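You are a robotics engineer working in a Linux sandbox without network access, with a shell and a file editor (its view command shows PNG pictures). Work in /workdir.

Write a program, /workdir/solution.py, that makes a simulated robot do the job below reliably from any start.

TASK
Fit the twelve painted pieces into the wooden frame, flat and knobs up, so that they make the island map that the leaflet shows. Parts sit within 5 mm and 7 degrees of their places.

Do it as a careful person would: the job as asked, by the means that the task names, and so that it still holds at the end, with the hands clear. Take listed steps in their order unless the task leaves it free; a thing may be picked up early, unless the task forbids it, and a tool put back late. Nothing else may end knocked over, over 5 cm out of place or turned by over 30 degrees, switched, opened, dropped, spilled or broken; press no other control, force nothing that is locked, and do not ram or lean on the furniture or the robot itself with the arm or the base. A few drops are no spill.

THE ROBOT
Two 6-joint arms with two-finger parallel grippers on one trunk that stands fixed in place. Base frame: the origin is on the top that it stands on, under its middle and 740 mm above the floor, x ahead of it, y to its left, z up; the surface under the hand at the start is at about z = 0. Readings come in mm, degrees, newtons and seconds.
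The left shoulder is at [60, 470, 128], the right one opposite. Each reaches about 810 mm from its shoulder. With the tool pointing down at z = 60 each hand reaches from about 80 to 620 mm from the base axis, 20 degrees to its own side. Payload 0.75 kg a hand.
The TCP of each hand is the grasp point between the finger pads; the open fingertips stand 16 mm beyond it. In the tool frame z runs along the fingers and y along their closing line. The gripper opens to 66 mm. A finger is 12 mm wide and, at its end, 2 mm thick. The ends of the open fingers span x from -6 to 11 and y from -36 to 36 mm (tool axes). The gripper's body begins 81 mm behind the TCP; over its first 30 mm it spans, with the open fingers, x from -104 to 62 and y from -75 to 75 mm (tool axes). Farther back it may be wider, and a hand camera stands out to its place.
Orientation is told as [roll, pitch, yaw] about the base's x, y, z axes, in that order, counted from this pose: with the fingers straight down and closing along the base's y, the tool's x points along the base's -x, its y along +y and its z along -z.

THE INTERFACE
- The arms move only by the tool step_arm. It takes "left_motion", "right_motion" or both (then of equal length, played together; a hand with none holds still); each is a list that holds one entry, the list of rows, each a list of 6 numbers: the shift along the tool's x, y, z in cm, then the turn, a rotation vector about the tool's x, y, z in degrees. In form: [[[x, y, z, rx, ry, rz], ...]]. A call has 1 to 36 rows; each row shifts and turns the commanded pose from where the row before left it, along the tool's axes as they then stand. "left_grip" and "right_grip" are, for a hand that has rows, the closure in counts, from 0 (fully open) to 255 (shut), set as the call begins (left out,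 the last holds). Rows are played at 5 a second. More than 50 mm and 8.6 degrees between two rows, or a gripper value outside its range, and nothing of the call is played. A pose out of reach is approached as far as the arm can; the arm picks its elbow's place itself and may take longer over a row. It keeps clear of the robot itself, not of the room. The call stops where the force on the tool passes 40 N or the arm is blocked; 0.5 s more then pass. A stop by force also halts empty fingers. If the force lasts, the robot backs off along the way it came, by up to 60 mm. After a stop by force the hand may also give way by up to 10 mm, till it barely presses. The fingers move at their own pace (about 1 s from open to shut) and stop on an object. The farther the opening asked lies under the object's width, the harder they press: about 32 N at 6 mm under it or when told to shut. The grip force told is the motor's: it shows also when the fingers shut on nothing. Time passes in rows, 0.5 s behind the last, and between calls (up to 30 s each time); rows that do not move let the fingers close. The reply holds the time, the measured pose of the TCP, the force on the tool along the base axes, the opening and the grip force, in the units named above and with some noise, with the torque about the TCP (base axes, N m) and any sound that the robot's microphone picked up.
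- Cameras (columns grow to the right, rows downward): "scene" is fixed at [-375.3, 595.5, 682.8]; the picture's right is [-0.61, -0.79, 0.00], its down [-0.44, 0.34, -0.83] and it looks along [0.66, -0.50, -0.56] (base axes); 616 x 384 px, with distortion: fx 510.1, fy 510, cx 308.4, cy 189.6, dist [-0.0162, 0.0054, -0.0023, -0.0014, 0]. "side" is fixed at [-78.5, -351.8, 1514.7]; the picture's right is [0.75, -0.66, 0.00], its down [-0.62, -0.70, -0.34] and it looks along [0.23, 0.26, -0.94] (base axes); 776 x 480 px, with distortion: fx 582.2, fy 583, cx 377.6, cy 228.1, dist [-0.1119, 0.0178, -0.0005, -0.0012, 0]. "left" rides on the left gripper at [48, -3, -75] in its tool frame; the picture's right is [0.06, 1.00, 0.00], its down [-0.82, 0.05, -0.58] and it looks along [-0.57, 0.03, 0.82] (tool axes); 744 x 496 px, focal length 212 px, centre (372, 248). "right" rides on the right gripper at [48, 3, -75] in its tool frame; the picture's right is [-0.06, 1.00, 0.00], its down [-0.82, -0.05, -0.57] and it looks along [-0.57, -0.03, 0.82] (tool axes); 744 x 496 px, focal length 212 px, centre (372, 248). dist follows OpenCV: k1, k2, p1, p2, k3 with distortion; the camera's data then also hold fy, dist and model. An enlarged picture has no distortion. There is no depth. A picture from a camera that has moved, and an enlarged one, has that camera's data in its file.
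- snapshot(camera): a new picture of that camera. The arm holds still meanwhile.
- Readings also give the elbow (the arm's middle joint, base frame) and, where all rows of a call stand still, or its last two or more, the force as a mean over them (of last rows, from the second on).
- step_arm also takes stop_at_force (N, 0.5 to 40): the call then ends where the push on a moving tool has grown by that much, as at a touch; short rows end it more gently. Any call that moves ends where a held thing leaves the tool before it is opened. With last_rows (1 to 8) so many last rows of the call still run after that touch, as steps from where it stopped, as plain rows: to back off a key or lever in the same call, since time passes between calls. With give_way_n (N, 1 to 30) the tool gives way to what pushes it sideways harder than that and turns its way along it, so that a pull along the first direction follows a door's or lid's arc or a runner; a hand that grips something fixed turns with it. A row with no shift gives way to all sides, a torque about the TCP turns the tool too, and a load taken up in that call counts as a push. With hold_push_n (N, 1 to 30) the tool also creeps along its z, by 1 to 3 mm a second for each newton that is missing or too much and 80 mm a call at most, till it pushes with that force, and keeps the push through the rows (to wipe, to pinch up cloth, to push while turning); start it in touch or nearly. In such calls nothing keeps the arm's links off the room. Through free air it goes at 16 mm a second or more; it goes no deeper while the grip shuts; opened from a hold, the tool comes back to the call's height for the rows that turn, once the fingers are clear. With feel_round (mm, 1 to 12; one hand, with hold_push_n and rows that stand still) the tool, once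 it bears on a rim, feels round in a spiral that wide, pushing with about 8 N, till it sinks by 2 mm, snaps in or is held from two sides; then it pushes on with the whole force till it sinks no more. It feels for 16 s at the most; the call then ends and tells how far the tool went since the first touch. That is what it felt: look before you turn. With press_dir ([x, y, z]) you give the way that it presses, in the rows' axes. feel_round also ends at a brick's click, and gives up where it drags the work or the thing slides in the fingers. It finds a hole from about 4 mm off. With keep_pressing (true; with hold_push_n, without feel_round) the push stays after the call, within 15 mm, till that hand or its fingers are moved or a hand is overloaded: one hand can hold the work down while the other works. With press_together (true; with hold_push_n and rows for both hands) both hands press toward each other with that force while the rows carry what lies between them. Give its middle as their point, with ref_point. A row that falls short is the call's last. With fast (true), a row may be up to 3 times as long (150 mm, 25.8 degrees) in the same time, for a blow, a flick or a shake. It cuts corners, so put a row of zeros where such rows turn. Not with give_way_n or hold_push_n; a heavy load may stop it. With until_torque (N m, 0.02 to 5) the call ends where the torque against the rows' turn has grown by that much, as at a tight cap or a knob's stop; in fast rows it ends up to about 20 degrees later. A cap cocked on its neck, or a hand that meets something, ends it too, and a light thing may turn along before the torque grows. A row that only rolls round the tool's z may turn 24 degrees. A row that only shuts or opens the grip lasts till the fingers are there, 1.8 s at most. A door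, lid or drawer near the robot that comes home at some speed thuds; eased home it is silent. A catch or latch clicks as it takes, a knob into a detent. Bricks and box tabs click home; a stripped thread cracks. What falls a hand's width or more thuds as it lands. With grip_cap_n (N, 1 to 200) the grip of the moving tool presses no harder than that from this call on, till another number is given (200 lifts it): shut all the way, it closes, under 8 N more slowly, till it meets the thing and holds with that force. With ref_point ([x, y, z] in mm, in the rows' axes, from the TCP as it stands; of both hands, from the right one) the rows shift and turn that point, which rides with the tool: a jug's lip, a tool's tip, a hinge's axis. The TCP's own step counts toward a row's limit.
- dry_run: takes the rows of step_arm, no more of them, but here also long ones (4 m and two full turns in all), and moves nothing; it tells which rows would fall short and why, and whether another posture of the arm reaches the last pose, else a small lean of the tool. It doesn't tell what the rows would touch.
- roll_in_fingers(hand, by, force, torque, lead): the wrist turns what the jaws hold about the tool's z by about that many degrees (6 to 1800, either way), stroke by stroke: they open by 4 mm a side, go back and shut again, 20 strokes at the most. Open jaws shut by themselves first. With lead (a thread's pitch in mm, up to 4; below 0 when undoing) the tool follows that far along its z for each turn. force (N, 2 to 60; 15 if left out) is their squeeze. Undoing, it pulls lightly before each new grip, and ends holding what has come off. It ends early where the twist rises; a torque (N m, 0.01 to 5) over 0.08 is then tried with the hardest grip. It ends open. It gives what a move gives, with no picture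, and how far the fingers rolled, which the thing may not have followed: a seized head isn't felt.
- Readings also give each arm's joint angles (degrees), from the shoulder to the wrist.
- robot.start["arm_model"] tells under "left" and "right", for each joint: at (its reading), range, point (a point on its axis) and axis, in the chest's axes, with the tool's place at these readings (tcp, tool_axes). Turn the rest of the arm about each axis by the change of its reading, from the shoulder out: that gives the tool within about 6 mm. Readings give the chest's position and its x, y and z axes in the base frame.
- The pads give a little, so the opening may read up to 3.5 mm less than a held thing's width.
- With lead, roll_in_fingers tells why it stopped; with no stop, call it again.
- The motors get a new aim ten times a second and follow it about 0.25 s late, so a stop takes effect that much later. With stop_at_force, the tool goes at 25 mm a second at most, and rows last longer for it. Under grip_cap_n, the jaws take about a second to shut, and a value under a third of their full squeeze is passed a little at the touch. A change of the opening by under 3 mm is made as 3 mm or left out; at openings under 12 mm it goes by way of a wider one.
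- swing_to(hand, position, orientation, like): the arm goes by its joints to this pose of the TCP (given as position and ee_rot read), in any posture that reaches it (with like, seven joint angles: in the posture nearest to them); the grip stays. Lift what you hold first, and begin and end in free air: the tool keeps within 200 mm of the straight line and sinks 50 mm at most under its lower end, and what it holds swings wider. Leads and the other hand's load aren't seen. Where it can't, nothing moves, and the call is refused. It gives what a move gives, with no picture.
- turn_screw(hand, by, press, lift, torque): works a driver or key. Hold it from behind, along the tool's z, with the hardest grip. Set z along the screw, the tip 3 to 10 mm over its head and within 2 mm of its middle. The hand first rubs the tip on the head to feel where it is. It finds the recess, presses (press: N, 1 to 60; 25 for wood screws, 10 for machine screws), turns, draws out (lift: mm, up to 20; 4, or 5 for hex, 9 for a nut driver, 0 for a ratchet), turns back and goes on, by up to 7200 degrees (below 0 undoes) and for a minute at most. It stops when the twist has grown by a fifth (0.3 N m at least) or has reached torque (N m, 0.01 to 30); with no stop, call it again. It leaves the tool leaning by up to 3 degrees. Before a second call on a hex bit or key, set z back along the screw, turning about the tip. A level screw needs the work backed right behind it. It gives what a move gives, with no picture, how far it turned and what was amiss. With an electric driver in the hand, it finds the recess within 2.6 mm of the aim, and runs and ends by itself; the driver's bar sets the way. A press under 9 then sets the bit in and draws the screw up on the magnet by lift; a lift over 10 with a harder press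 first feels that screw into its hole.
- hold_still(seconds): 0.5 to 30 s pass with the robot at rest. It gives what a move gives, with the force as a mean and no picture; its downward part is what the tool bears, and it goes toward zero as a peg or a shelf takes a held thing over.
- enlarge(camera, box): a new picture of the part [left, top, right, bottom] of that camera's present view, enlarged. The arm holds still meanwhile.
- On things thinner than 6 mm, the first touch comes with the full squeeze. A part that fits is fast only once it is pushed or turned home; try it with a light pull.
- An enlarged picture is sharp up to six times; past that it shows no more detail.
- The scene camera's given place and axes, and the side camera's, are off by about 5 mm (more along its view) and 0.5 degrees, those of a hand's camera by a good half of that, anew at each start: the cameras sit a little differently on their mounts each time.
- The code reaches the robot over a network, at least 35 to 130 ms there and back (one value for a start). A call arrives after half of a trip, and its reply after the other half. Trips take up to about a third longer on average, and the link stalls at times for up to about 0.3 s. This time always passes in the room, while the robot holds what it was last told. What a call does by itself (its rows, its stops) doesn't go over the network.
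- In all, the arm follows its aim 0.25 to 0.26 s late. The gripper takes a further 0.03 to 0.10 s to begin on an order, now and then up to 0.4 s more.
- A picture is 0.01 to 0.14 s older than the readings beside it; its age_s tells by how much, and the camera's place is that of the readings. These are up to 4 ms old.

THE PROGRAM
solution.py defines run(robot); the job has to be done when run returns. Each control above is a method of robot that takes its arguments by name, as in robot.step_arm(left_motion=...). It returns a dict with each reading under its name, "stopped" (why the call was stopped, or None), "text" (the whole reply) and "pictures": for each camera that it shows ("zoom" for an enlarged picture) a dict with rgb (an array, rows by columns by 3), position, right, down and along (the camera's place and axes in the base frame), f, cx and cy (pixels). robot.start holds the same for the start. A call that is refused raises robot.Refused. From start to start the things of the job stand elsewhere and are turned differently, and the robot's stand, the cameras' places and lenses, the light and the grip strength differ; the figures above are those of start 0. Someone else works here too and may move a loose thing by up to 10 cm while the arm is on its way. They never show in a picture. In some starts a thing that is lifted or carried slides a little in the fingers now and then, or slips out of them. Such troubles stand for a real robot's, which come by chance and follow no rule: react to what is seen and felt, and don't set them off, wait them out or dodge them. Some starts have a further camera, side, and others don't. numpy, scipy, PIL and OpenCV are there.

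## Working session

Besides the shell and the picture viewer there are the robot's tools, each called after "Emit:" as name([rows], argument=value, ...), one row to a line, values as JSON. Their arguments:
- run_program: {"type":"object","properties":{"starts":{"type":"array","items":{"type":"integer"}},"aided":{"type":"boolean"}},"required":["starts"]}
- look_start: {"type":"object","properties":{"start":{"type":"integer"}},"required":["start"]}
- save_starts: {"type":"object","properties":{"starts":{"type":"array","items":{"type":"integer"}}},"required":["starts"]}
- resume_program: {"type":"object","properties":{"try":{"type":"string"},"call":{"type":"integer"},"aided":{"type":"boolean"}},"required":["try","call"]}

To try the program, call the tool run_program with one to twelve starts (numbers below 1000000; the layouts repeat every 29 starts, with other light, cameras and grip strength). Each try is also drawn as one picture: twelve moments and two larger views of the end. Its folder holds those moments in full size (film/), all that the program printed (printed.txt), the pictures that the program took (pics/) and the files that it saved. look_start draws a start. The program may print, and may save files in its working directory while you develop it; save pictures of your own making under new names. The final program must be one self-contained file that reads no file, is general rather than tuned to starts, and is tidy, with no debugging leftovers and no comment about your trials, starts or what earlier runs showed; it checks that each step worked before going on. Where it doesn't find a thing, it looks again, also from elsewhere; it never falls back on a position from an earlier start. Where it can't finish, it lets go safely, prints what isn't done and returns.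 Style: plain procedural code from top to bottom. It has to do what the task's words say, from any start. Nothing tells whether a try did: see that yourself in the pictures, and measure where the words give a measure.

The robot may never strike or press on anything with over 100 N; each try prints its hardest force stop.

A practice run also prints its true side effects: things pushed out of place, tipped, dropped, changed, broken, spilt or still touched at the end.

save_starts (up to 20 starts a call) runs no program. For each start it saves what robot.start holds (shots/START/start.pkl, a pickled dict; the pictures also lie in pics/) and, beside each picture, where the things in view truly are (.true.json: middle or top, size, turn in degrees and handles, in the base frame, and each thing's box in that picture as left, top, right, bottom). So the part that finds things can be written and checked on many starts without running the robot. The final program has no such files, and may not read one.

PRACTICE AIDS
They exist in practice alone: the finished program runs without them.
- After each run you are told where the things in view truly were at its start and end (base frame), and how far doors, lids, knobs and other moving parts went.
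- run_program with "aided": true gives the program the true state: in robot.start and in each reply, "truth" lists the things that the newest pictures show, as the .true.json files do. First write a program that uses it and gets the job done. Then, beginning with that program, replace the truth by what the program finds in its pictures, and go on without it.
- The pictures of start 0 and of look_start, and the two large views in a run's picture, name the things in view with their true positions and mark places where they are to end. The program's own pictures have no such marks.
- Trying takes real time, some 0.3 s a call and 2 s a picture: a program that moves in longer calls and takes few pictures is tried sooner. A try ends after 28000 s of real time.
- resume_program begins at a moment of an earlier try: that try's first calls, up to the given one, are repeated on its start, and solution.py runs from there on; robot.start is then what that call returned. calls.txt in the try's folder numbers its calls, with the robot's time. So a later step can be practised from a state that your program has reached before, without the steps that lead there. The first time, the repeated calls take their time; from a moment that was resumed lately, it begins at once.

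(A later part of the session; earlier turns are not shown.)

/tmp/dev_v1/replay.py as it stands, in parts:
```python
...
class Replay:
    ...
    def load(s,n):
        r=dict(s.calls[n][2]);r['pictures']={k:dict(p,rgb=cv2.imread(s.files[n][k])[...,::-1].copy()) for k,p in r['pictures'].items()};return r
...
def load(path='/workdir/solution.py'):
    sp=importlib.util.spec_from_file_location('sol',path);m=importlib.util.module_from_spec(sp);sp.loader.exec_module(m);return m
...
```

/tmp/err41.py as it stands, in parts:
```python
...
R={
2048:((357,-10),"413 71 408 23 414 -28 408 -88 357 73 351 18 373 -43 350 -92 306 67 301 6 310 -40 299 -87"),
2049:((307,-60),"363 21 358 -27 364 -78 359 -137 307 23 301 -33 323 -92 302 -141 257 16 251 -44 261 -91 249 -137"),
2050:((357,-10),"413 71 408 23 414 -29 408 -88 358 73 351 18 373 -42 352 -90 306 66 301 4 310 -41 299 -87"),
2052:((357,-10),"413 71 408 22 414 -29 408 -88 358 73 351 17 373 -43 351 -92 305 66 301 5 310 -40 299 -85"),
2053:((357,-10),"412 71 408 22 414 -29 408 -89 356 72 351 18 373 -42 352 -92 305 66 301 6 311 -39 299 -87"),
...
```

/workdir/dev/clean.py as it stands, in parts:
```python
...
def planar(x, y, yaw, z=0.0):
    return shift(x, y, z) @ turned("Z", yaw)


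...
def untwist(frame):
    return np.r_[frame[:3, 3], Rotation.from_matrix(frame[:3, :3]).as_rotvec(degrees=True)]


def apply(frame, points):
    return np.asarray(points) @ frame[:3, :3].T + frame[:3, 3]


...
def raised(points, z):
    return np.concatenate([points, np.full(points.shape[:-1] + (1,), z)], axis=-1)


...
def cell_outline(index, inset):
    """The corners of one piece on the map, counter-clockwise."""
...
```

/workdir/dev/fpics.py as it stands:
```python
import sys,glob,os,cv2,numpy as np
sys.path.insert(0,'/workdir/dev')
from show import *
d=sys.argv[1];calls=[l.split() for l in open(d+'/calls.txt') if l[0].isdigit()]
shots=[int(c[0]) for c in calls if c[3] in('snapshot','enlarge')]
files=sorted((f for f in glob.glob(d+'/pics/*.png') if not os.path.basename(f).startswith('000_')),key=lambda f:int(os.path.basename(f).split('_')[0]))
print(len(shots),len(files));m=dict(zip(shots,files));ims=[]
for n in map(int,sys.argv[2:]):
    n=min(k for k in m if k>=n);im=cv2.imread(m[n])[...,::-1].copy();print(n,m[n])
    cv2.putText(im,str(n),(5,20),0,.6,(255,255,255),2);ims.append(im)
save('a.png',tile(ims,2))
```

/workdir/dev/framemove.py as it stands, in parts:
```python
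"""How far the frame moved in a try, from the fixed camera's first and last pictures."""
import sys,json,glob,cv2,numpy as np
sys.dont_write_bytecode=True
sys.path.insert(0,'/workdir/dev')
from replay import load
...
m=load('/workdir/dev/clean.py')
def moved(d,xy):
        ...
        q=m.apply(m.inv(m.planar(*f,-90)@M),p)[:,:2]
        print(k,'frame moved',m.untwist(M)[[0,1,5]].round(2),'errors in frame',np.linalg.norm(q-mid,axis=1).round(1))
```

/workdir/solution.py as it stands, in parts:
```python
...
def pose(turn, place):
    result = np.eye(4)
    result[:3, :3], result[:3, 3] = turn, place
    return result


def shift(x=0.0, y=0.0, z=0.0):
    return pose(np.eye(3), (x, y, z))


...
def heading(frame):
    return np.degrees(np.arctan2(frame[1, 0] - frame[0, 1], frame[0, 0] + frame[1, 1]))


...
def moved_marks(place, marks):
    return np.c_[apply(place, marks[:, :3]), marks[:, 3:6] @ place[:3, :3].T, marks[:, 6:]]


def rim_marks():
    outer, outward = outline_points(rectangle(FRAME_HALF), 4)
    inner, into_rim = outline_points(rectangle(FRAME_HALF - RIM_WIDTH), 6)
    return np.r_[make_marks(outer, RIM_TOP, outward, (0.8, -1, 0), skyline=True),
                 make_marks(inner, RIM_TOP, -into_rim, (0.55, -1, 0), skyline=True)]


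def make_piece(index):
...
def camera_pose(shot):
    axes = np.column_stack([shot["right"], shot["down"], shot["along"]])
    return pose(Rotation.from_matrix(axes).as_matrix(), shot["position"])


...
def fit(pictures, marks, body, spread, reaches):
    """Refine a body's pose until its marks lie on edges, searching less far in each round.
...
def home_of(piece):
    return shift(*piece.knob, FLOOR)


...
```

```bash
cd /workdir && sed -n 420,700p solution.py
```

```text
    spans = (np.linspace(low, high, int((high - low) // 30) + 2) for low, high in box)
    return list(product(*spans))


HAND_POINTS = np.concatenate([box_points(box) for box in HAND_BOXES])
FINGER_POINTS = np.array(list(product((-6, 11), (-36, 36), (-30, 16))))
JAW_POINTS = np.r_[FINGER_POINTS, box_points(HAND_BOXES[0])]


def leaflet_distance(job, points):
    x, y, z = apply(inv(job.leaflet), points).T
    lean = np.radians(LEAFLET_LEAN)
    faces = np.array([np.abs(x) - LEAFLET_HALF_WIDTH, z * np.sin(lean) - y * np.cos(lean)])
    return np.maximum(norm(np.maximum(faces, 0), axis=0), z - LEAFLET_HEIGHT)


def clearance(job, arm, tool):
    """How far the arm keeps from tall things, itself and its limits; MARGIN is enough."""
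    joints, wrist = joints_for(arm, tool), apply(tool, (0, 0, -HAND))
    to_limits = min(REACH - norm(wrist - arm.shoulder),
                    np.min([joints - JOINT_RANGE[0], JOINT_RANGE[1] - joints]))
    upper_arm = apply(turned("ZY", (joints[0], -joints[1])), (1, 0, 0))
    hand, fingers = apply(tool, HAND_POINTS), apply(tool, FINGER_POINTS)
    forearm = np.linspace(wrist, arm.shoulder + UPPER_ARM * upper_arm, 8)
    points = np.vstack([hand, fingers, forearm, apply(tool, (0, 0, 20))])
    radii = np.r_[np.zeros(len(hand) + len(fingers)), np.full(8, 45), 38 if arm.piece else 0]
    x, y, z = points.T
    near, jaws = hand - arm.shoulder, apply(tool, JAW_POINTS) - arm.shoulder
    gaps = [np.hypot(x, y) - np.where(z < 70, 45, 28) - radii,             # the pole
            job.wall - x - radii,
            hand[:, 2] - 35,                                               # knobs on the table
            np.maximum(norm(near[:, :2], axis=1) - 70, near[:, 2] - 40),   # the arm's own base
            np.maximum(norm(jaws[:, :2], axis=1) - 96, jaws[:, 2] - 40),
            norm(np.cross(near, upper_arm), axis=1) - 45]
    if job.leaflet is not None:
        gaps.append(leaflet_distance(job, points) - radii)
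    return min(MARGIN + to_limits, *(gap.min() for gap in gaps))


def straight_path(arm, start, end):
    """Poses from start to end along a line; the tool turns the way that its joint allows."""
    ends = []
    for tool in (start, end):
        joints = joints_for(arm, tool)
        yaw = joints[0] - joints[5]
        ends.append(np.r_[tool[:3, 3], untwist(tool @ downward(yaw).T)[3:], yaw])
    change = ends[1] - ends[0]
    count = int(max(norm(change[:3]) / 25, norm(change[3:]) / 6)) + 1
    return [shift(*at[:3]) @ twist(np.r_[0, 0, 0, at[3:6]]) @ downward(at[6])
            for at in np.linspace(*ends, count + 1)[1:]]


def clear_paths(job, arm, start, end):
    """Paths between two poses in free air: straight, or else by way of open ground."""
    margin = min(MARGIN, clearance(job, arm, start), clearance(job, arm, end)) - 3
    height = max(start[2, 3], end[2, 3])
    hubs = [np.array([x, y * arm.sign, height]) for x, y in
            ((200, 150), (260, 260), (340, 380), (460, 420), (140, 230), (300, 60))]
    known = {}

    def leg(a, b):
        key = (a.tobytes(), b.tobytes())
        if key not in known:
            path = straight_path(arm, a, b)
            clear = all(clearance(job, arm, tool) >= margin for tool in path[:-1])
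            known[key] = path if clear else None
        return known[key]

    def length(stops):
        return sum(norm(a[:3, 3] - b[:3, 3]) + 30 for a, b in zip(stops, stops[1:]))

    firsts = [[]] + [[pose(start[:3, :3], hub)] for hub in hubs]
    lasts = [[]] + [[pose(end[:3, :3], hub)] for hub in hubs]
    for stops in sorted(([start, *a, *b, end] for a in firsts for b in lasts), key=length):
        if all(leg(a, b) for a, b in zip(stops, stops[1:])):
            yield [tool for a, b in zip(stops, stops[1:]) for tool in leg(a, b)]


# ---------------------------------------------------------------- moving

def take_reading(arm, reply):
    arm.joints = inverse(arm, read_tool(reply, arm.side))
    arm.gap, arm.posture = reply[arm.side + "_finger_gap"], reply[arm.side + "_joint angles"]


def take_command(job, arm):
    """Command the pose at which the tool stands, so that rows count from a known pose."""
    command = forward(arm, arm.joints)
    angles = Rotation.from_matrix((command @ downward(0).T)[:3, :3]).as_euler("xyz", True)
    usual = np.multiply(arm.posture, (1, 1, 0, 1, 0, 0, 0)) + (0, 0, 0, 0, 0, 90, 0)
    take_reading(arm, job.robot.swing_to(hand=arm.side, position=command[:3, 3].tolist(),
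                                         orientation=angles.tolist(), like=usual.tolist()))
    arm.command, arm.halted = command, False


def rows_through(commands):
    return [(untwist(inv(a) @ b) / (10, 10, 10, 1, 1, 1)).tolist()
            for a, b in zip(commands, commands[1:])]


def play(job, arm, commands, grip=None):
    """Send commanded poses as rows, splitting those that are too long."""
    steps = [arm.command]
    for command in commands:
        start, change = steps[-1], untwist(inv(steps[-1]) @ command)
        count = int(max(norm(change[:3]) / 48, norm(change[3:]) / 8.4)) + 1
        steps += [start @ twist(change * (step + 1) / count) for step in range(count)]
    for first in range(0, len(steps) - 1, 36):
        part = steps[first:first + 37]
        order = {arm.side + "_motion": [rows_through(part)]}
        if grip is not None:
            order[arm.side + "_grip"] = grip
        reply = job.robot.step_arm(**order)
        take_reading(arm, reply)
        arm.command = part[-1]
        if reply["stopped"] or "out of reach" in reply["text"]:
            arm.command, arm.halted = read_tool(reply, arm.side), True
            raise Trouble(f"the {arm.side} arm fell short ({reply['stopped'] or 'out of reach'})")


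def rest(job, arm, grip=None):
    play(job, arm, [arm.command], grip)


def commands_for(arm, path):
    """The poses to command so that the joints follow this path of readings."""
    commands = []
    for joints, ways in zip(path, np.sign(np.diff([arm.joints, *path], axis=0))):
        out = norm(forward(arm, joints)[:2, 3] - arm.shoulder[:2])
        lead = (1, out) @ (SAG + ways * FRICTION) + arm.extra_lead
        commands.append(forward(arm, joints + lead))
    return commands


def follow(job, arm, path, grip=None):
    play(job, arm, commands_for(arm, [joints_for(arm, tool) for tool in path]), grip)


def in_reach(job, arm, path):
    """Whether the robot says that it could follow this path."""
    commands = commands_for(arm, [joints_for(arm, tool) for tool in path])
    some = commands[::-(len(commands) // 36 + 1)][::-1]
    reply = job.robot.dry_run(**{arm.side + "_motion": [rows_through([arm.command, *some])]})
    return "fall short" not in reply["text"]


def route(job, arm, goal, beyond=()):
    """A clear path to the goal that the robot can follow, as well as the poses beyond it."""
    for path in islice(clear_paths(job, arm, tool_pose(arm), goal), 4):
        if in_reach(job, arm, [*path, *beyond]):
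            return path
    return None


def travel(job, arm, goal, grip=None):
    path = route(job, arm, goal)
    if path is None:
        raise Trouble(f"no clear way for the {arm.side} arm")
    follow(job, arm, path, grip)


def move_straight(job, arm, goal, grip=None):
    follow(job, arm, straight_path(arm, tool_pose(arm), goal), grip)


def nudge(job, arm, change):
    """A small move of some joints, which also shows how far their commands have to lead."""
    wanted = arm.joints + change
    play(job, arm, commands_for(arm, [wanted]))
    short = np.clip(wanted - arm.joints, -0.4, 0.4)
    arm.extra_lead = np.clip(arm.extra_lead + 0.5 * short, -0.7, 0.7)


def miss_of(goal, tool):
    """Shift of the fingertips and turn, in base axes, that would take a tool pose to the goal."""
    return np.r_[apply(goal, (0, 0, 20)) - apply(tool, (0, 0, 20)), untwist(goal @ inv(tool))[3:]]


def jacobian(arm):
    tool = tool_pose(arm)
    return np.column_stack([100 * miss_of(tool_pose(arm, arm.joints + step), tool)
                            for step in np.eye(6) / 100])


def miss_after_sink(arm, goal):
    """What would be left of the miss if the shoulder alone took the tool to the goal's height."""
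    miss, slope = miss_of(goal, tool_pose(arm)), jacobian(arm)[:, 1]
    return miss - slope * miss[2] / slope[2]


def lined_up(arm, goal, slack, above):
    miss, height = miss_after_sink(arm, goal), tool_pose(arm)[2, 3] - goal[2, 3]
    return (norm(miss[:2]) < slack and abs(miss[5]) < slack and norm(miss[3:5]) < 0.7 + slack
            and -2 < height - above < 4)


def settle(job, arm, goal, slack, above, tries=25):
    """Bring the tool to where a sink by the shoulder alone, of about `above`, ends within
    `slack` of the goal. Waist, elbow and spin do the fine work, as they stick the least."""
    for _ in range(tries):
        if lined_up(arm, goal, slack, above):
            break
        slopes, miss = jacobian(arm), miss_after_sink(arm, goal)
        height = goal[2, 3] + above - tool_pose(arm)[2, 3]
        change, working, met = np.zeros(6), [0, 1, 2, 5], [0, 1, 2, 5]
        change[working] = np.linalg.solve(slopes[met][:, working], miss[met])
        if norm((miss - slopes @ change)[3:5]) > 0.9:
            change = np.linalg.solve(slopes, miss)
        change[1] += height / slopes[2, 1]
        effects = np.abs(change) * np.maximum(norm(slopes[:2], axis=0), np.abs(slopes[5]))
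        needless = effects < 0.45 * slack
        needless[1] = -3 < change[1] * slopes[2, 1] < 1.2
        nudge(job, arm, np.where(needless, 0, change))


def sink(job, arm, z, slack=0.8):
    """Lower the tool to this height by the shoulder alone; returns how far it stays above."""
    extra_lead = arm.extra_lead
    for _ in range(4):
        above = tool_pose(arm)[2, 3] - z
        if above < slack:
            break
        nudge(job, arm, -np.eye(6)[1] * above / jacobian(arm)[2, 1])
    arm.extra_lead = extra_lead
    return tool_pose(arm)[2, 3] - z


def park(job, arm):
    tool = tool_pose(arm)
    goal = shift(310, 440 * arm.sign, 215) @ downward(-10 * arm.sign)
    if norm(goal[:3, 3] - tool[:3, 3]) > 30:
        travel(job, arm, goal)


def turn_to(job, arm):
    """Give this arm the middle of the table."""
    for other in job.arms:
        if other is not arm:
            park(job, other)


def take_view(job, arm, target, distance, yaw, pitches=(0, 15, 30, 45)):
    """Bring the camera to where it sees the target clear of the fingers, as near to this yaw
    as there is room for; returns whether it got there."""
    turn_to(job, arm)
    target_in_tool = arm.mount[:3, 3] + distance * np.array([-0.1, 0, 0.995])
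    options = sorted(product(range(-180, 180, 15), pitches), key=lambda o: abs(o[0]) + 2.7 * o[1])
    views = (shift(*target) @ downward(yaw + turn, pitch) @ shift(*-target_in_tool)
             for turn, pitch in options)
    roomy = (view for view in views if view[2, 3] > 85 and clearance(job, arm, view) > MARGIN + 8)
    for view in islice(roomy, 4):
        path = route(job, arm, view)
        if path is not None:
            follow(job, arm, path, WIDE)
            return True
    return False


# ---------------------------------------------------------------- pictures

def project(picture, points):
    local = apply(inv(picture.camera), points)
    return local[..., :2] / np.maximum(local[..., 2:], 1.0) * picture.focal + picture.centre


def blank_out(picture, corners):
    cv2.fillPoly(picture.rgb, [np.round(corners).astype(np.int32)], (np.nan,) * 3)


def take_picture(job, arm, box=None):
    """A picture from the hand, with the table's colour as 1 and the fingers blanked out."""
    if box is None:
        reply = job.robot.snapshot(camera=arm.side)
    else:
        reply = job.robot.enlarge(camera=arm.side, box=[int(edge) for edge in box])
    shot = next(iter(reply["pictures"].values()))
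    tool, half = tool_pose(arm), arm.gap / 2
    picture = SimpleNamespace(
        raw=shot["rgb"], rgb=(shot["rgb"] / arm.tint).astype(np.float32), camera=tool @ arm.mount,
        focal=shot["f"], centre=np.array([shot["cx"], shot["cy"]]) - 0.5)
    inner = half - 2 if arm.piece is None else 0
```

```bash
cd /workdir && cat > /tmp/fm41.py <<'E'
import sys;sys.dont_write_bytecode=True
sys.path.insert(0,'/workdir/dev')
from framemove import *
src=open('/tmp/err41.py').read();R=eval(src[src.index('R={')+2:src.index('}\nfor')+1])
mid=np.array([(lambda c:(c.min(0)+c.max(0))/2)(m.cell_outline(i,m.WOOD_INSET)) for i in range(12)])
for k,(f,t) in R.items():
    M=moved(f'runs/041_start{k}',f);p=m.raised(np.array(t.split(),float).reshape(-1,2),0)
    q=m.apply(m.inv(m.planar(*f,-90)@M),p)[:,:2]
    print(k,'frame moved',m.untwist(M)[[0,1,5]].round(1),'errors in frame',np.linalg.norm(q-mid,axis=1).round(1))
E
python3 /tmp/fm41.py; python3 dev/fpics.py runs/041_start2055 900 919 936 958
```

```text
2048 frame moved [ 1.6  0.  -0.1] errors in frame [2.7 3.7 4.6 1.8 2.8 3.3 3.  0.9 2.8 3.  2.5 0.6]
2049 frame moved [-0.1  0.1  0. ] errors in frame [1.4 2.1 2.9 1.8 1.2 1.5 2.4 1.8 1.3 1.6 0.3 1.5]
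2050 frame moved [ 1.6 -0.1 -0.1] errors in frame [2.7 3.7 3.6 1.8 3.2 3.3 3.8 3.6 1.8 1.  1.5 0.5]
2052 frame moved [ 0.1  2.9 -1.8] errors in frame [4.8 3.7 3.5 1.7 3.9 2.1 1.2 1.  6.  4.  2.9 1.5]
2053 frame moved [-0.4 -0.  -0.2] errors in frame [0.6 1.3 2.2 1.6 0.6 1.8 2.4 2.5 0.9 1.  1.3 1.8]
2054 frame moved [ 0.1  0.1 -0.1] errors in frame [1.4 2.3 2.4 0.8 1.9 1.5 2.6 1.2 1.  0.8 0.2 1.4]
2055 frame moved [-0.5 -0.1  1.8] errors in frame [5.3 3.8 3.1 1.2 6.1 4.2 2.6 1.8 5.2 3.9 2.8 2.3]
2056 frame moved [-0.9 -0.4  0.2] errors in frame [2.  1.8 2.4 1.9 2.3 3.1 3.2 2.2 0.5 0.7 0.4 1.2]
2057 frame moved [-2.2  0.2  0. ] errors in frame [1.2 1.1 1.4 2.3 1.9 2.4 2.3 2.5 1.2 1.  0.4 3.5]
2058 frame moved [-0.  -0.8 -0. ] errors in frame [2.2 2.2 2.9 1.8 2.6 1.6 2.8 1.9 0.3 0.7 1.2 1.3]
2059 frame moved [0.9 0.4 0.2] errors in frame [1.9 2.8 3.6 1.4 2.6 2.6 2.9 1.9 1.8 2.7 3.2 1.2]
2060 frame moved [-0.2  0.5  0. ] errors in frame [1.8 1.8 2.6 1.1 1.6 1.6 2.8 1.4 1.1 1.7 0.8 0.4]
284 284
900 runs/041_start2055/pics/953_right.png
919 runs/041_start2055/pics/972_right.png
936 runs/041_start2055/pics/990_left.png
958 runs/041_start2055/pics/1012_right.png
```

View /workdir/view/a.png

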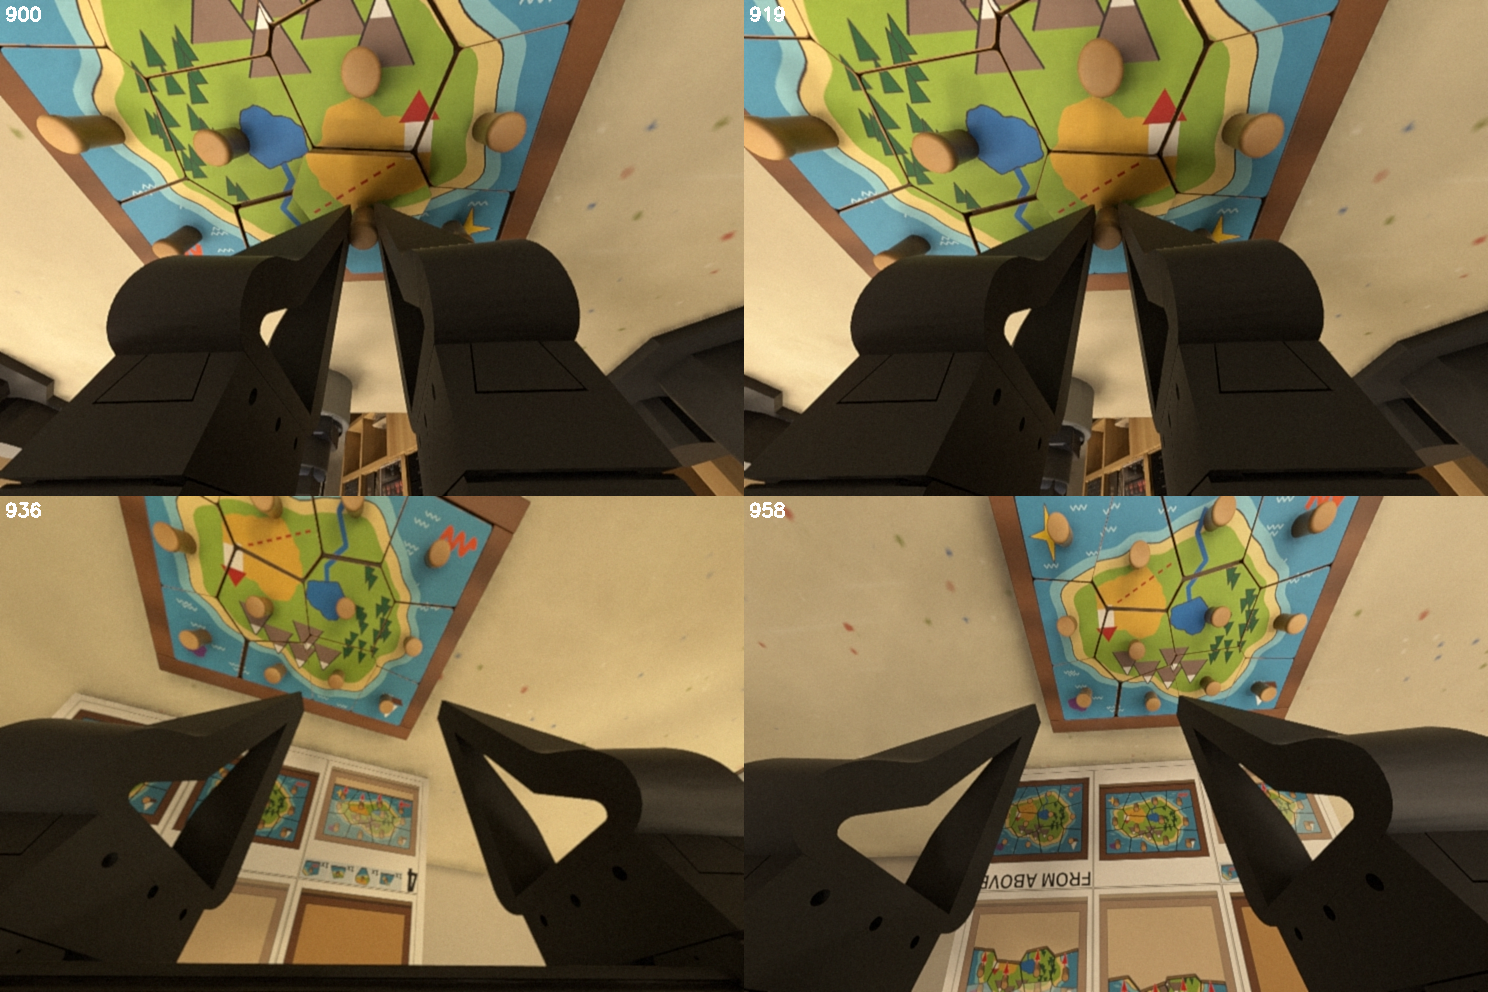

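```bash
cd /workdir && sed -n 700,850p solution.py; ls runs/041_start2055/pics | tail -30 | tr '\n' ' '; cat runs/041_start2055/pics/1012_right.json
```

```text
    inner = half - 2 if arm.piece is None else 0
    finger = np.array([(-140, inner), (9.5, inner), (9.5, half + 3), (-13, 2.2 * half + 58),
                       (-13, 3000), (-3000, 3000)])
    fingers = raised(np.r_[finger, finger[::-1] * (1, -1)], FINGERTIP[2])
    blank_out(picture, project(picture, apply(tool, fingers)))
    return picture


def close_up(job, arm, whole, point=None):
    """An enlarged picture of a piece at this point, or else of the view's middle."""
    middle, half = np.array([372, 150]), 110
    if point is not None:
        middle = project(whole, point)
        half = np.clip(52 * whole.focal / apply(inv(whole.camera), point)[2], 42, 110)
    half = np.array([1.5 * half, half])
    middle = np.clip(middle, half, np.array(whole.rgb.shape[1::-1]) - half)
    return take_picture(job, arm, np.r_[middle - half, middle + half])


def look(job, arm, close_to=None):
    """The whole view and a close-up, of a piece with this pose if one is given."""
    rest(job, arm)
    whole = take_picture(job, arm)
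    return [whole, close_up(job, arm, whole, None if close_to is None else close_to[:3, 3])]


def sample(picture, points):
    """The colours at a two-dimensional array of points; NaN where they are out of sight."""
    return cv2.remap(picture.rgb, project(picture, points).astype(np.float32), None,
                     cv2.INTER_LINEAR, borderValue=(np.nan,) * 3)


def colour_layers(picture, plane, points):
    """Two hues, the shade against the surroundings, and their sum of squares, over a grid."""
    colours = np.mean([sample(picture, apply(plane, raised(points + corner, 0)))
                       for corner in rectangle(CELL / 4)], axis=0)
    red, green, blue = np.moveaxis(np.log(colours + 0.04), -1, 0)
    seen = np.isfinite(green).astype(np.float32)
    around = cv2.blur(np.nan_to_num(green), (25, 25)) / (cv2.blur(seen, (25, 25)) + 1e-6)
    layers = np.nan_to_num([red - green, blue - green, np.clip(green - around, -0.5, 0.5) / 2])
    return np.dstack([*layers, (layers ** 2).sum(axis=0)]).astype(np.float32)


def best_match(layers, points, patterns):
    """Score and pose on the plane of the best of these patterns, which are keyed by yaw."""
    best = (-np.inf, None)
    for yaw, pattern in patterns.items():
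        _, score, _, (column, row) = cv2.minMaxLoc(cv2.matchTemplate(layers, pattern, cv2.TM_CCORR))
        if score > best[0]:
            x, y = points[row + pattern.shape[0] // 2, column + pattern.shape[1] // 2]
            best = (score, planar(x, y, yaw))
    return best


def at_robot(points):
    """Whether points lie so near the pole or an arm's base that it may hide them."""
    return np.any([norm(points[..., :2] - foot, axis=-1) < radius for foot, radius in FEET], axis=0)


def edge_offsets(picture, marks, body, reach):
    """For each mark: how far along its normal the picture shows the edge, whether the mark is
    in sight, whether an edge was found, and a pixel's size there."""
    points, normals = marks[:, :3], marks[:, 3:6]
    pixel = np.maximum(apply(inv(picture.camera) @ body, points)[:, 2], 1) / picture.focal
    spacing = np.maximum(reach / 8, pixel / 2)
    steps = spacing[:, None] * np.arange(-11, 12)
    colours = sample(picture, apply(body, points[:, None] + steps[..., None] * normals[:, None]))
    profile = (colours * marks[:, None, 6:9]).sum(-1) / (colours.mean(axis=(1, 2))[:, None] + 0.05)
    eye = apply(inv(body), picture.camera[:3, 3])
    walled = (marks[:, 9] > 0) & (((eye - points) * normals).sum(-1) > 0)
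    in_sight = np.isfinite(profile).all(axis=1) & ~walled
    fall = -gaussian_filter1d(np.nan_to_num(profile), 1.5, axis=1, order=1, mode="nearest")
    rows, peak = np.arange(len(marks)), fall[:, 3:-3].argmax(axis=1) + 3
    before, at, after = (fall[rows, peak + step] for step in (-1, 0, 1))
    found = in_sight & (at > 0.012) & (at >= before) & (at >= after)
    in_sight &= found | ~at_robot(apply(body, points))
    between = 0.5 * (before - after) / np.minimum(before - 2 * at + after, -1e-9)
    return steps[rows, peak] + np.clip(between, -1, 1) * spacing, in_sight, found, pixel


def fit(pictures, marks, body, spread, reaches):
    """Refine a body's pose until its marks lie on edges, searching less far in each round.
    `spread` is how far the first guess may be off in each of the body's six freedoms."""
    guess, prior = body, np.diag(1 / np.maximum(spread, 1e-3) ** 2.0)
    for reach in reaches:
        slopes, offsets, weights, in_sight = [], [], [], 0
        for picture in pictures:
            offset, seen, found, pixel = edge_offsets(picture, marks, body, reach)
            points, normals = marks[found, :3], marks[found, 3:6]
            rays = points - apply(inv(body), picture.camera[:3, 3])
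            pulls = normals - np.outer((normals * rays).sum(-1) / rays[:, 2], (0, 0, 1))
            slopes.append(np.c_[pulls, np.radians(np.cross(points, pulls))])
            offsets.append(offset[found])
            weights.append(1 / (0.5 + (2 * pixel[found]) ** 2))
            in_sight += seen.sum()
        slopes, offsets, weights = map(np.concatenate, (slopes, offsets, weights))
        change, drift = np.zeros(6), untwist(inv(guess) @ body)
        for _ in range(6):
            trust = weights / (1 + ((offsets - slopes @ change) / (reach / 3)) ** 2) ** 2
            information = (slopes.T * trust) @ slopes + prior
            change = np.linalg.solve(information, (slopes.T * trust) @ offsets - prior @ drift)
        body = body @ twist(change)
    agreeing = np.sum(np.abs(offsets - slopes @ change) < 0.4)
    return SimpleNamespace(pose=body, covariance=inv(information), count=agreeing,
                           share=agreeing / max(in_sight, 1))


def agrees(seen, share, count=40):
    """Whether a fit has this share of the marks in sight on edges, and enough of them."""
    return seen.share > share and seen.count > count


def learn_paint_marks(picture, piece, body):
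    """Marks on the sharp edges within a piece's painting, from a close picture of it."""
    step = 0.25
    points = grid(*[np.arange(-45, 45, step)] * 2)
    top = apply(body, raised(points, THICKNESS))
    colours = sample(picture, top)
    eye = apply(inv(body), picture.camera[:3, 3])
    knob_top = -eye[:2] * 20 / (eye[2] - 28)
    usable = (outside_by(piece.outline, points) < -2.5) & ~at_robot(top)
    for part in np.linspace(0, 1, 5):
        usable &= norm(points - part * knob_top, axis=-1) > 10.5
    usable &= cv2.erode(np.isfinite(colours[..., 0]).astype(np.uint8), np.ones((15, 15))) > 0
    colours = cv2.GaussianBlur(np.nan_to_num(colours), (0, 0), 1.2)
    slopes = np.stack(np.gradient(colours, axis=(1, 0)), axis=-1)
    slopes /= colours.mean(axis=-1)[..., None, None] + 0.05
    strength = norm(slopes, axis=(2, 3))
    peaks = [strength >= cv2.dilate(strength, np.ones(shape)) for shape in ((1, 5), (5, 1))]
    crest = usable & (strength > 0.04) & np.any(peaks, axis=0)
    _, spaced = np.unique(np.floor(points[crest]), axis=0, return_index=True)
    contrasts, _, normals = np.linalg.svd(slopes[crest][spaced])
    marks = make_marks(points[crest][spaced], THICKNESS, normals[:, 0], -contrasts[..., 0])
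    offsets, _, found, _ = edge_offsets(picture, marks, body, 0.7)
    marks[:, :3] += offsets[:, None] * marks[:, 3:6]
    return marks[found & (np.abs(offsets) < 0.3)]


# ---------------------------------------------------------------- the frame and the calibration

def measure_tint(job, arm):
    """The table's colour in this camera, from the table below the parked hand."""
    picture = take_picture(job, arm)
    table = raised(grid(np.arange(190, 380, 4), np.arange(200, 520, 4) * arm.sign), 0)
    arm.tint = arm.tint * np.nanmedian(sample(picture, table), axis=(0, 1))


def match_frame(picture):
    points = grid(np.arange(-60, 680, CELL), np.arange(-450, 450, CELL))
    layers = colour_layers(picture, shift(z=RIM_TOP), points)
    return best_match(layers, points, {yaw: frame_pattern(yaw) for yaw in range(-120, -59, 3)})
958_right.json 958_right.png 959_zoom.json 959_zoom.png 966_right.json 966_right.png 967_zoom.json 967_zoom.png 972_right.json 972_right.png 973_zoom.json 973_zoom.png 982_right.json 982_right.png 983_zoom.json 983_zoom.png 990_left.json 990_left.png 991_zoom.json 991_zoom.png 993_left.json 993_left.png 994_zoom.json 994_zoom.png 996_left.json 996_left.png 997_zoom.json 997_zoom.png 999_left.json 999_left.png {"position": [284.6, -111.8, 226.1], "right": [0.0439, 0.9987, 0.026], "down": [0.8317, -0.051, 0.5529], "along": [0.5535, -0.0027, -0.8329], "f": 212.2, "cx": 372.0, "cy": 248.0, "age_s": 0.027}
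```

```bash
cd /workdir && cat > /tmp/rel.py <<'E'
import sys,glob,os,json,cv2,numpy as np,importlib.util
from types import SimpleNamespace
sys.dont_write_bytecode=True
sp=importlib.util.spec_from_file_location('s','/workdir/solution.py');m=importlib.util.module_from_spec(sp);sp.loader.exec_module(m)
P=[m.make_piece(i) for i in range(12)]
def pic(f):
    c=json.load(open(f[:-3]+'json'));im=cv2.imread(f)[...,::-1].astype(np.float32)
    return SimpleNamespace(rgb=im,camera=m.camera_pose(c),focal=c['f'],centre=np.array([c['cx'],c['cy']])-.5)
for k,xy in ((2055,(307,-60)),(2049,(307,-60))):
    fs=sorted(glob.glob(f'runs/041_start{k}/pics/*.png'),key=lambda f:int(os.path.basename(f).split('_')[0]))[-24:]
    for half in (fs[:12],fs[12:]):
        ps=[pic(f) for f in half];w=ps[0]
        t=np.median(w.rgb[20:120,20:100].reshape(-1,3),0)
        for p in ps:p.rgb=p.rgb/t
        allm=np.concatenate([m.rim_marks()]+[m.moved_marks(m.home_of(p)@m.shift(*p.packing),p.edge_marks) for p in P])
        best=None
        for dx in range(-24,25,8):
          for dy in range(-24,25,8):
            r=m.fit([w],allm,m.planar(xy[0]+dx,xy[1]+dy,-90),np.array([10,10,10,3,3,4.]),(10,6,4,2,1.2))
            if best is None or r.count>best.count:best=r
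        rim=m.fit(ps,m.rim_marks(),best.pose,np.array([2,2,2,1,1,1.]),(2,1.2,1.))
        out=[]
        for p in P:
            r=m.fit(ps,p.edge_marks,rim.pose@m.home_of(p)@m.shift(*p.packing),np.array([2,2,0,0,0,2.]),(3,2,1.2,.7))
            s=m.inv(rim.pose)@r.pose
            out.append('%.1f/%.1f'%(np.linalg.norm(s[:2,3]-p.knob),m.heading(s)))
        print(k,os.path.basename(half[0]),'rim',rim.count,round(rim.share,2),' '.join(out))
E
python3 /tmp/rel.py
```

```text
2055 990_left.png rim 3237 0.87 1.4/0.1 2.0/-0.1 2.8/0.0 1.7/0.1 1.8/-0.0 1.5/-0.1 1.6/-0.1 1.4/-0.2 1.3/0.3 1.1/-0.1 0.3/-0.4 1.3/-0.0
2055 1012_right.png rim 2966 0.75 2.0/0.1 1.8/-0.1 2.4/-0.1 1.3/0.0 1.6/0.0 1.2/0.3 1.2/-0.1 1.7/-0.1 1.0/0.1 0.9/-0.1 0.5/-0.4 1.6/-0.5
2049 807_left.png rim 3185 0.81 1.3/0.1 1.8/-0.1 2.7/-0.3 1.1/-0.1 1.2/0.1 1.0/-0.1 2.2/-0.1 0.9/-0.2 1.1/0.3 1.4/0.1 0.6/-0.2 1.2/-0.3
2049 830_right.png rim 3243 0.82 1.5/-0.1 1.7/-0.1 2.5/-0.0 1.0/0.0 1.3/-0.1 1.2/-0.0 2.4/-0.3 1.5/-0.3 1.0/0.2 1.2/0.1 0.4/-0.3 0.9/-0.3
```

```bash
cd /workdir && rm -rf __pycache__ && md5sum solution.py runs/041_start2060/solution.py runs/040_start2037/solution.py && ls
```

```text
54b918e580c29126bc9209c86ed4af69  solution.py
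54b918e580c29126bc9209c86ed4af69  runs/041_start2060/solution.py
54b918e580c29126bc9209c86ed4af69  runs/040_start2037/solution.py
dev
pics
runs
shots
solution.py
start0
view
```

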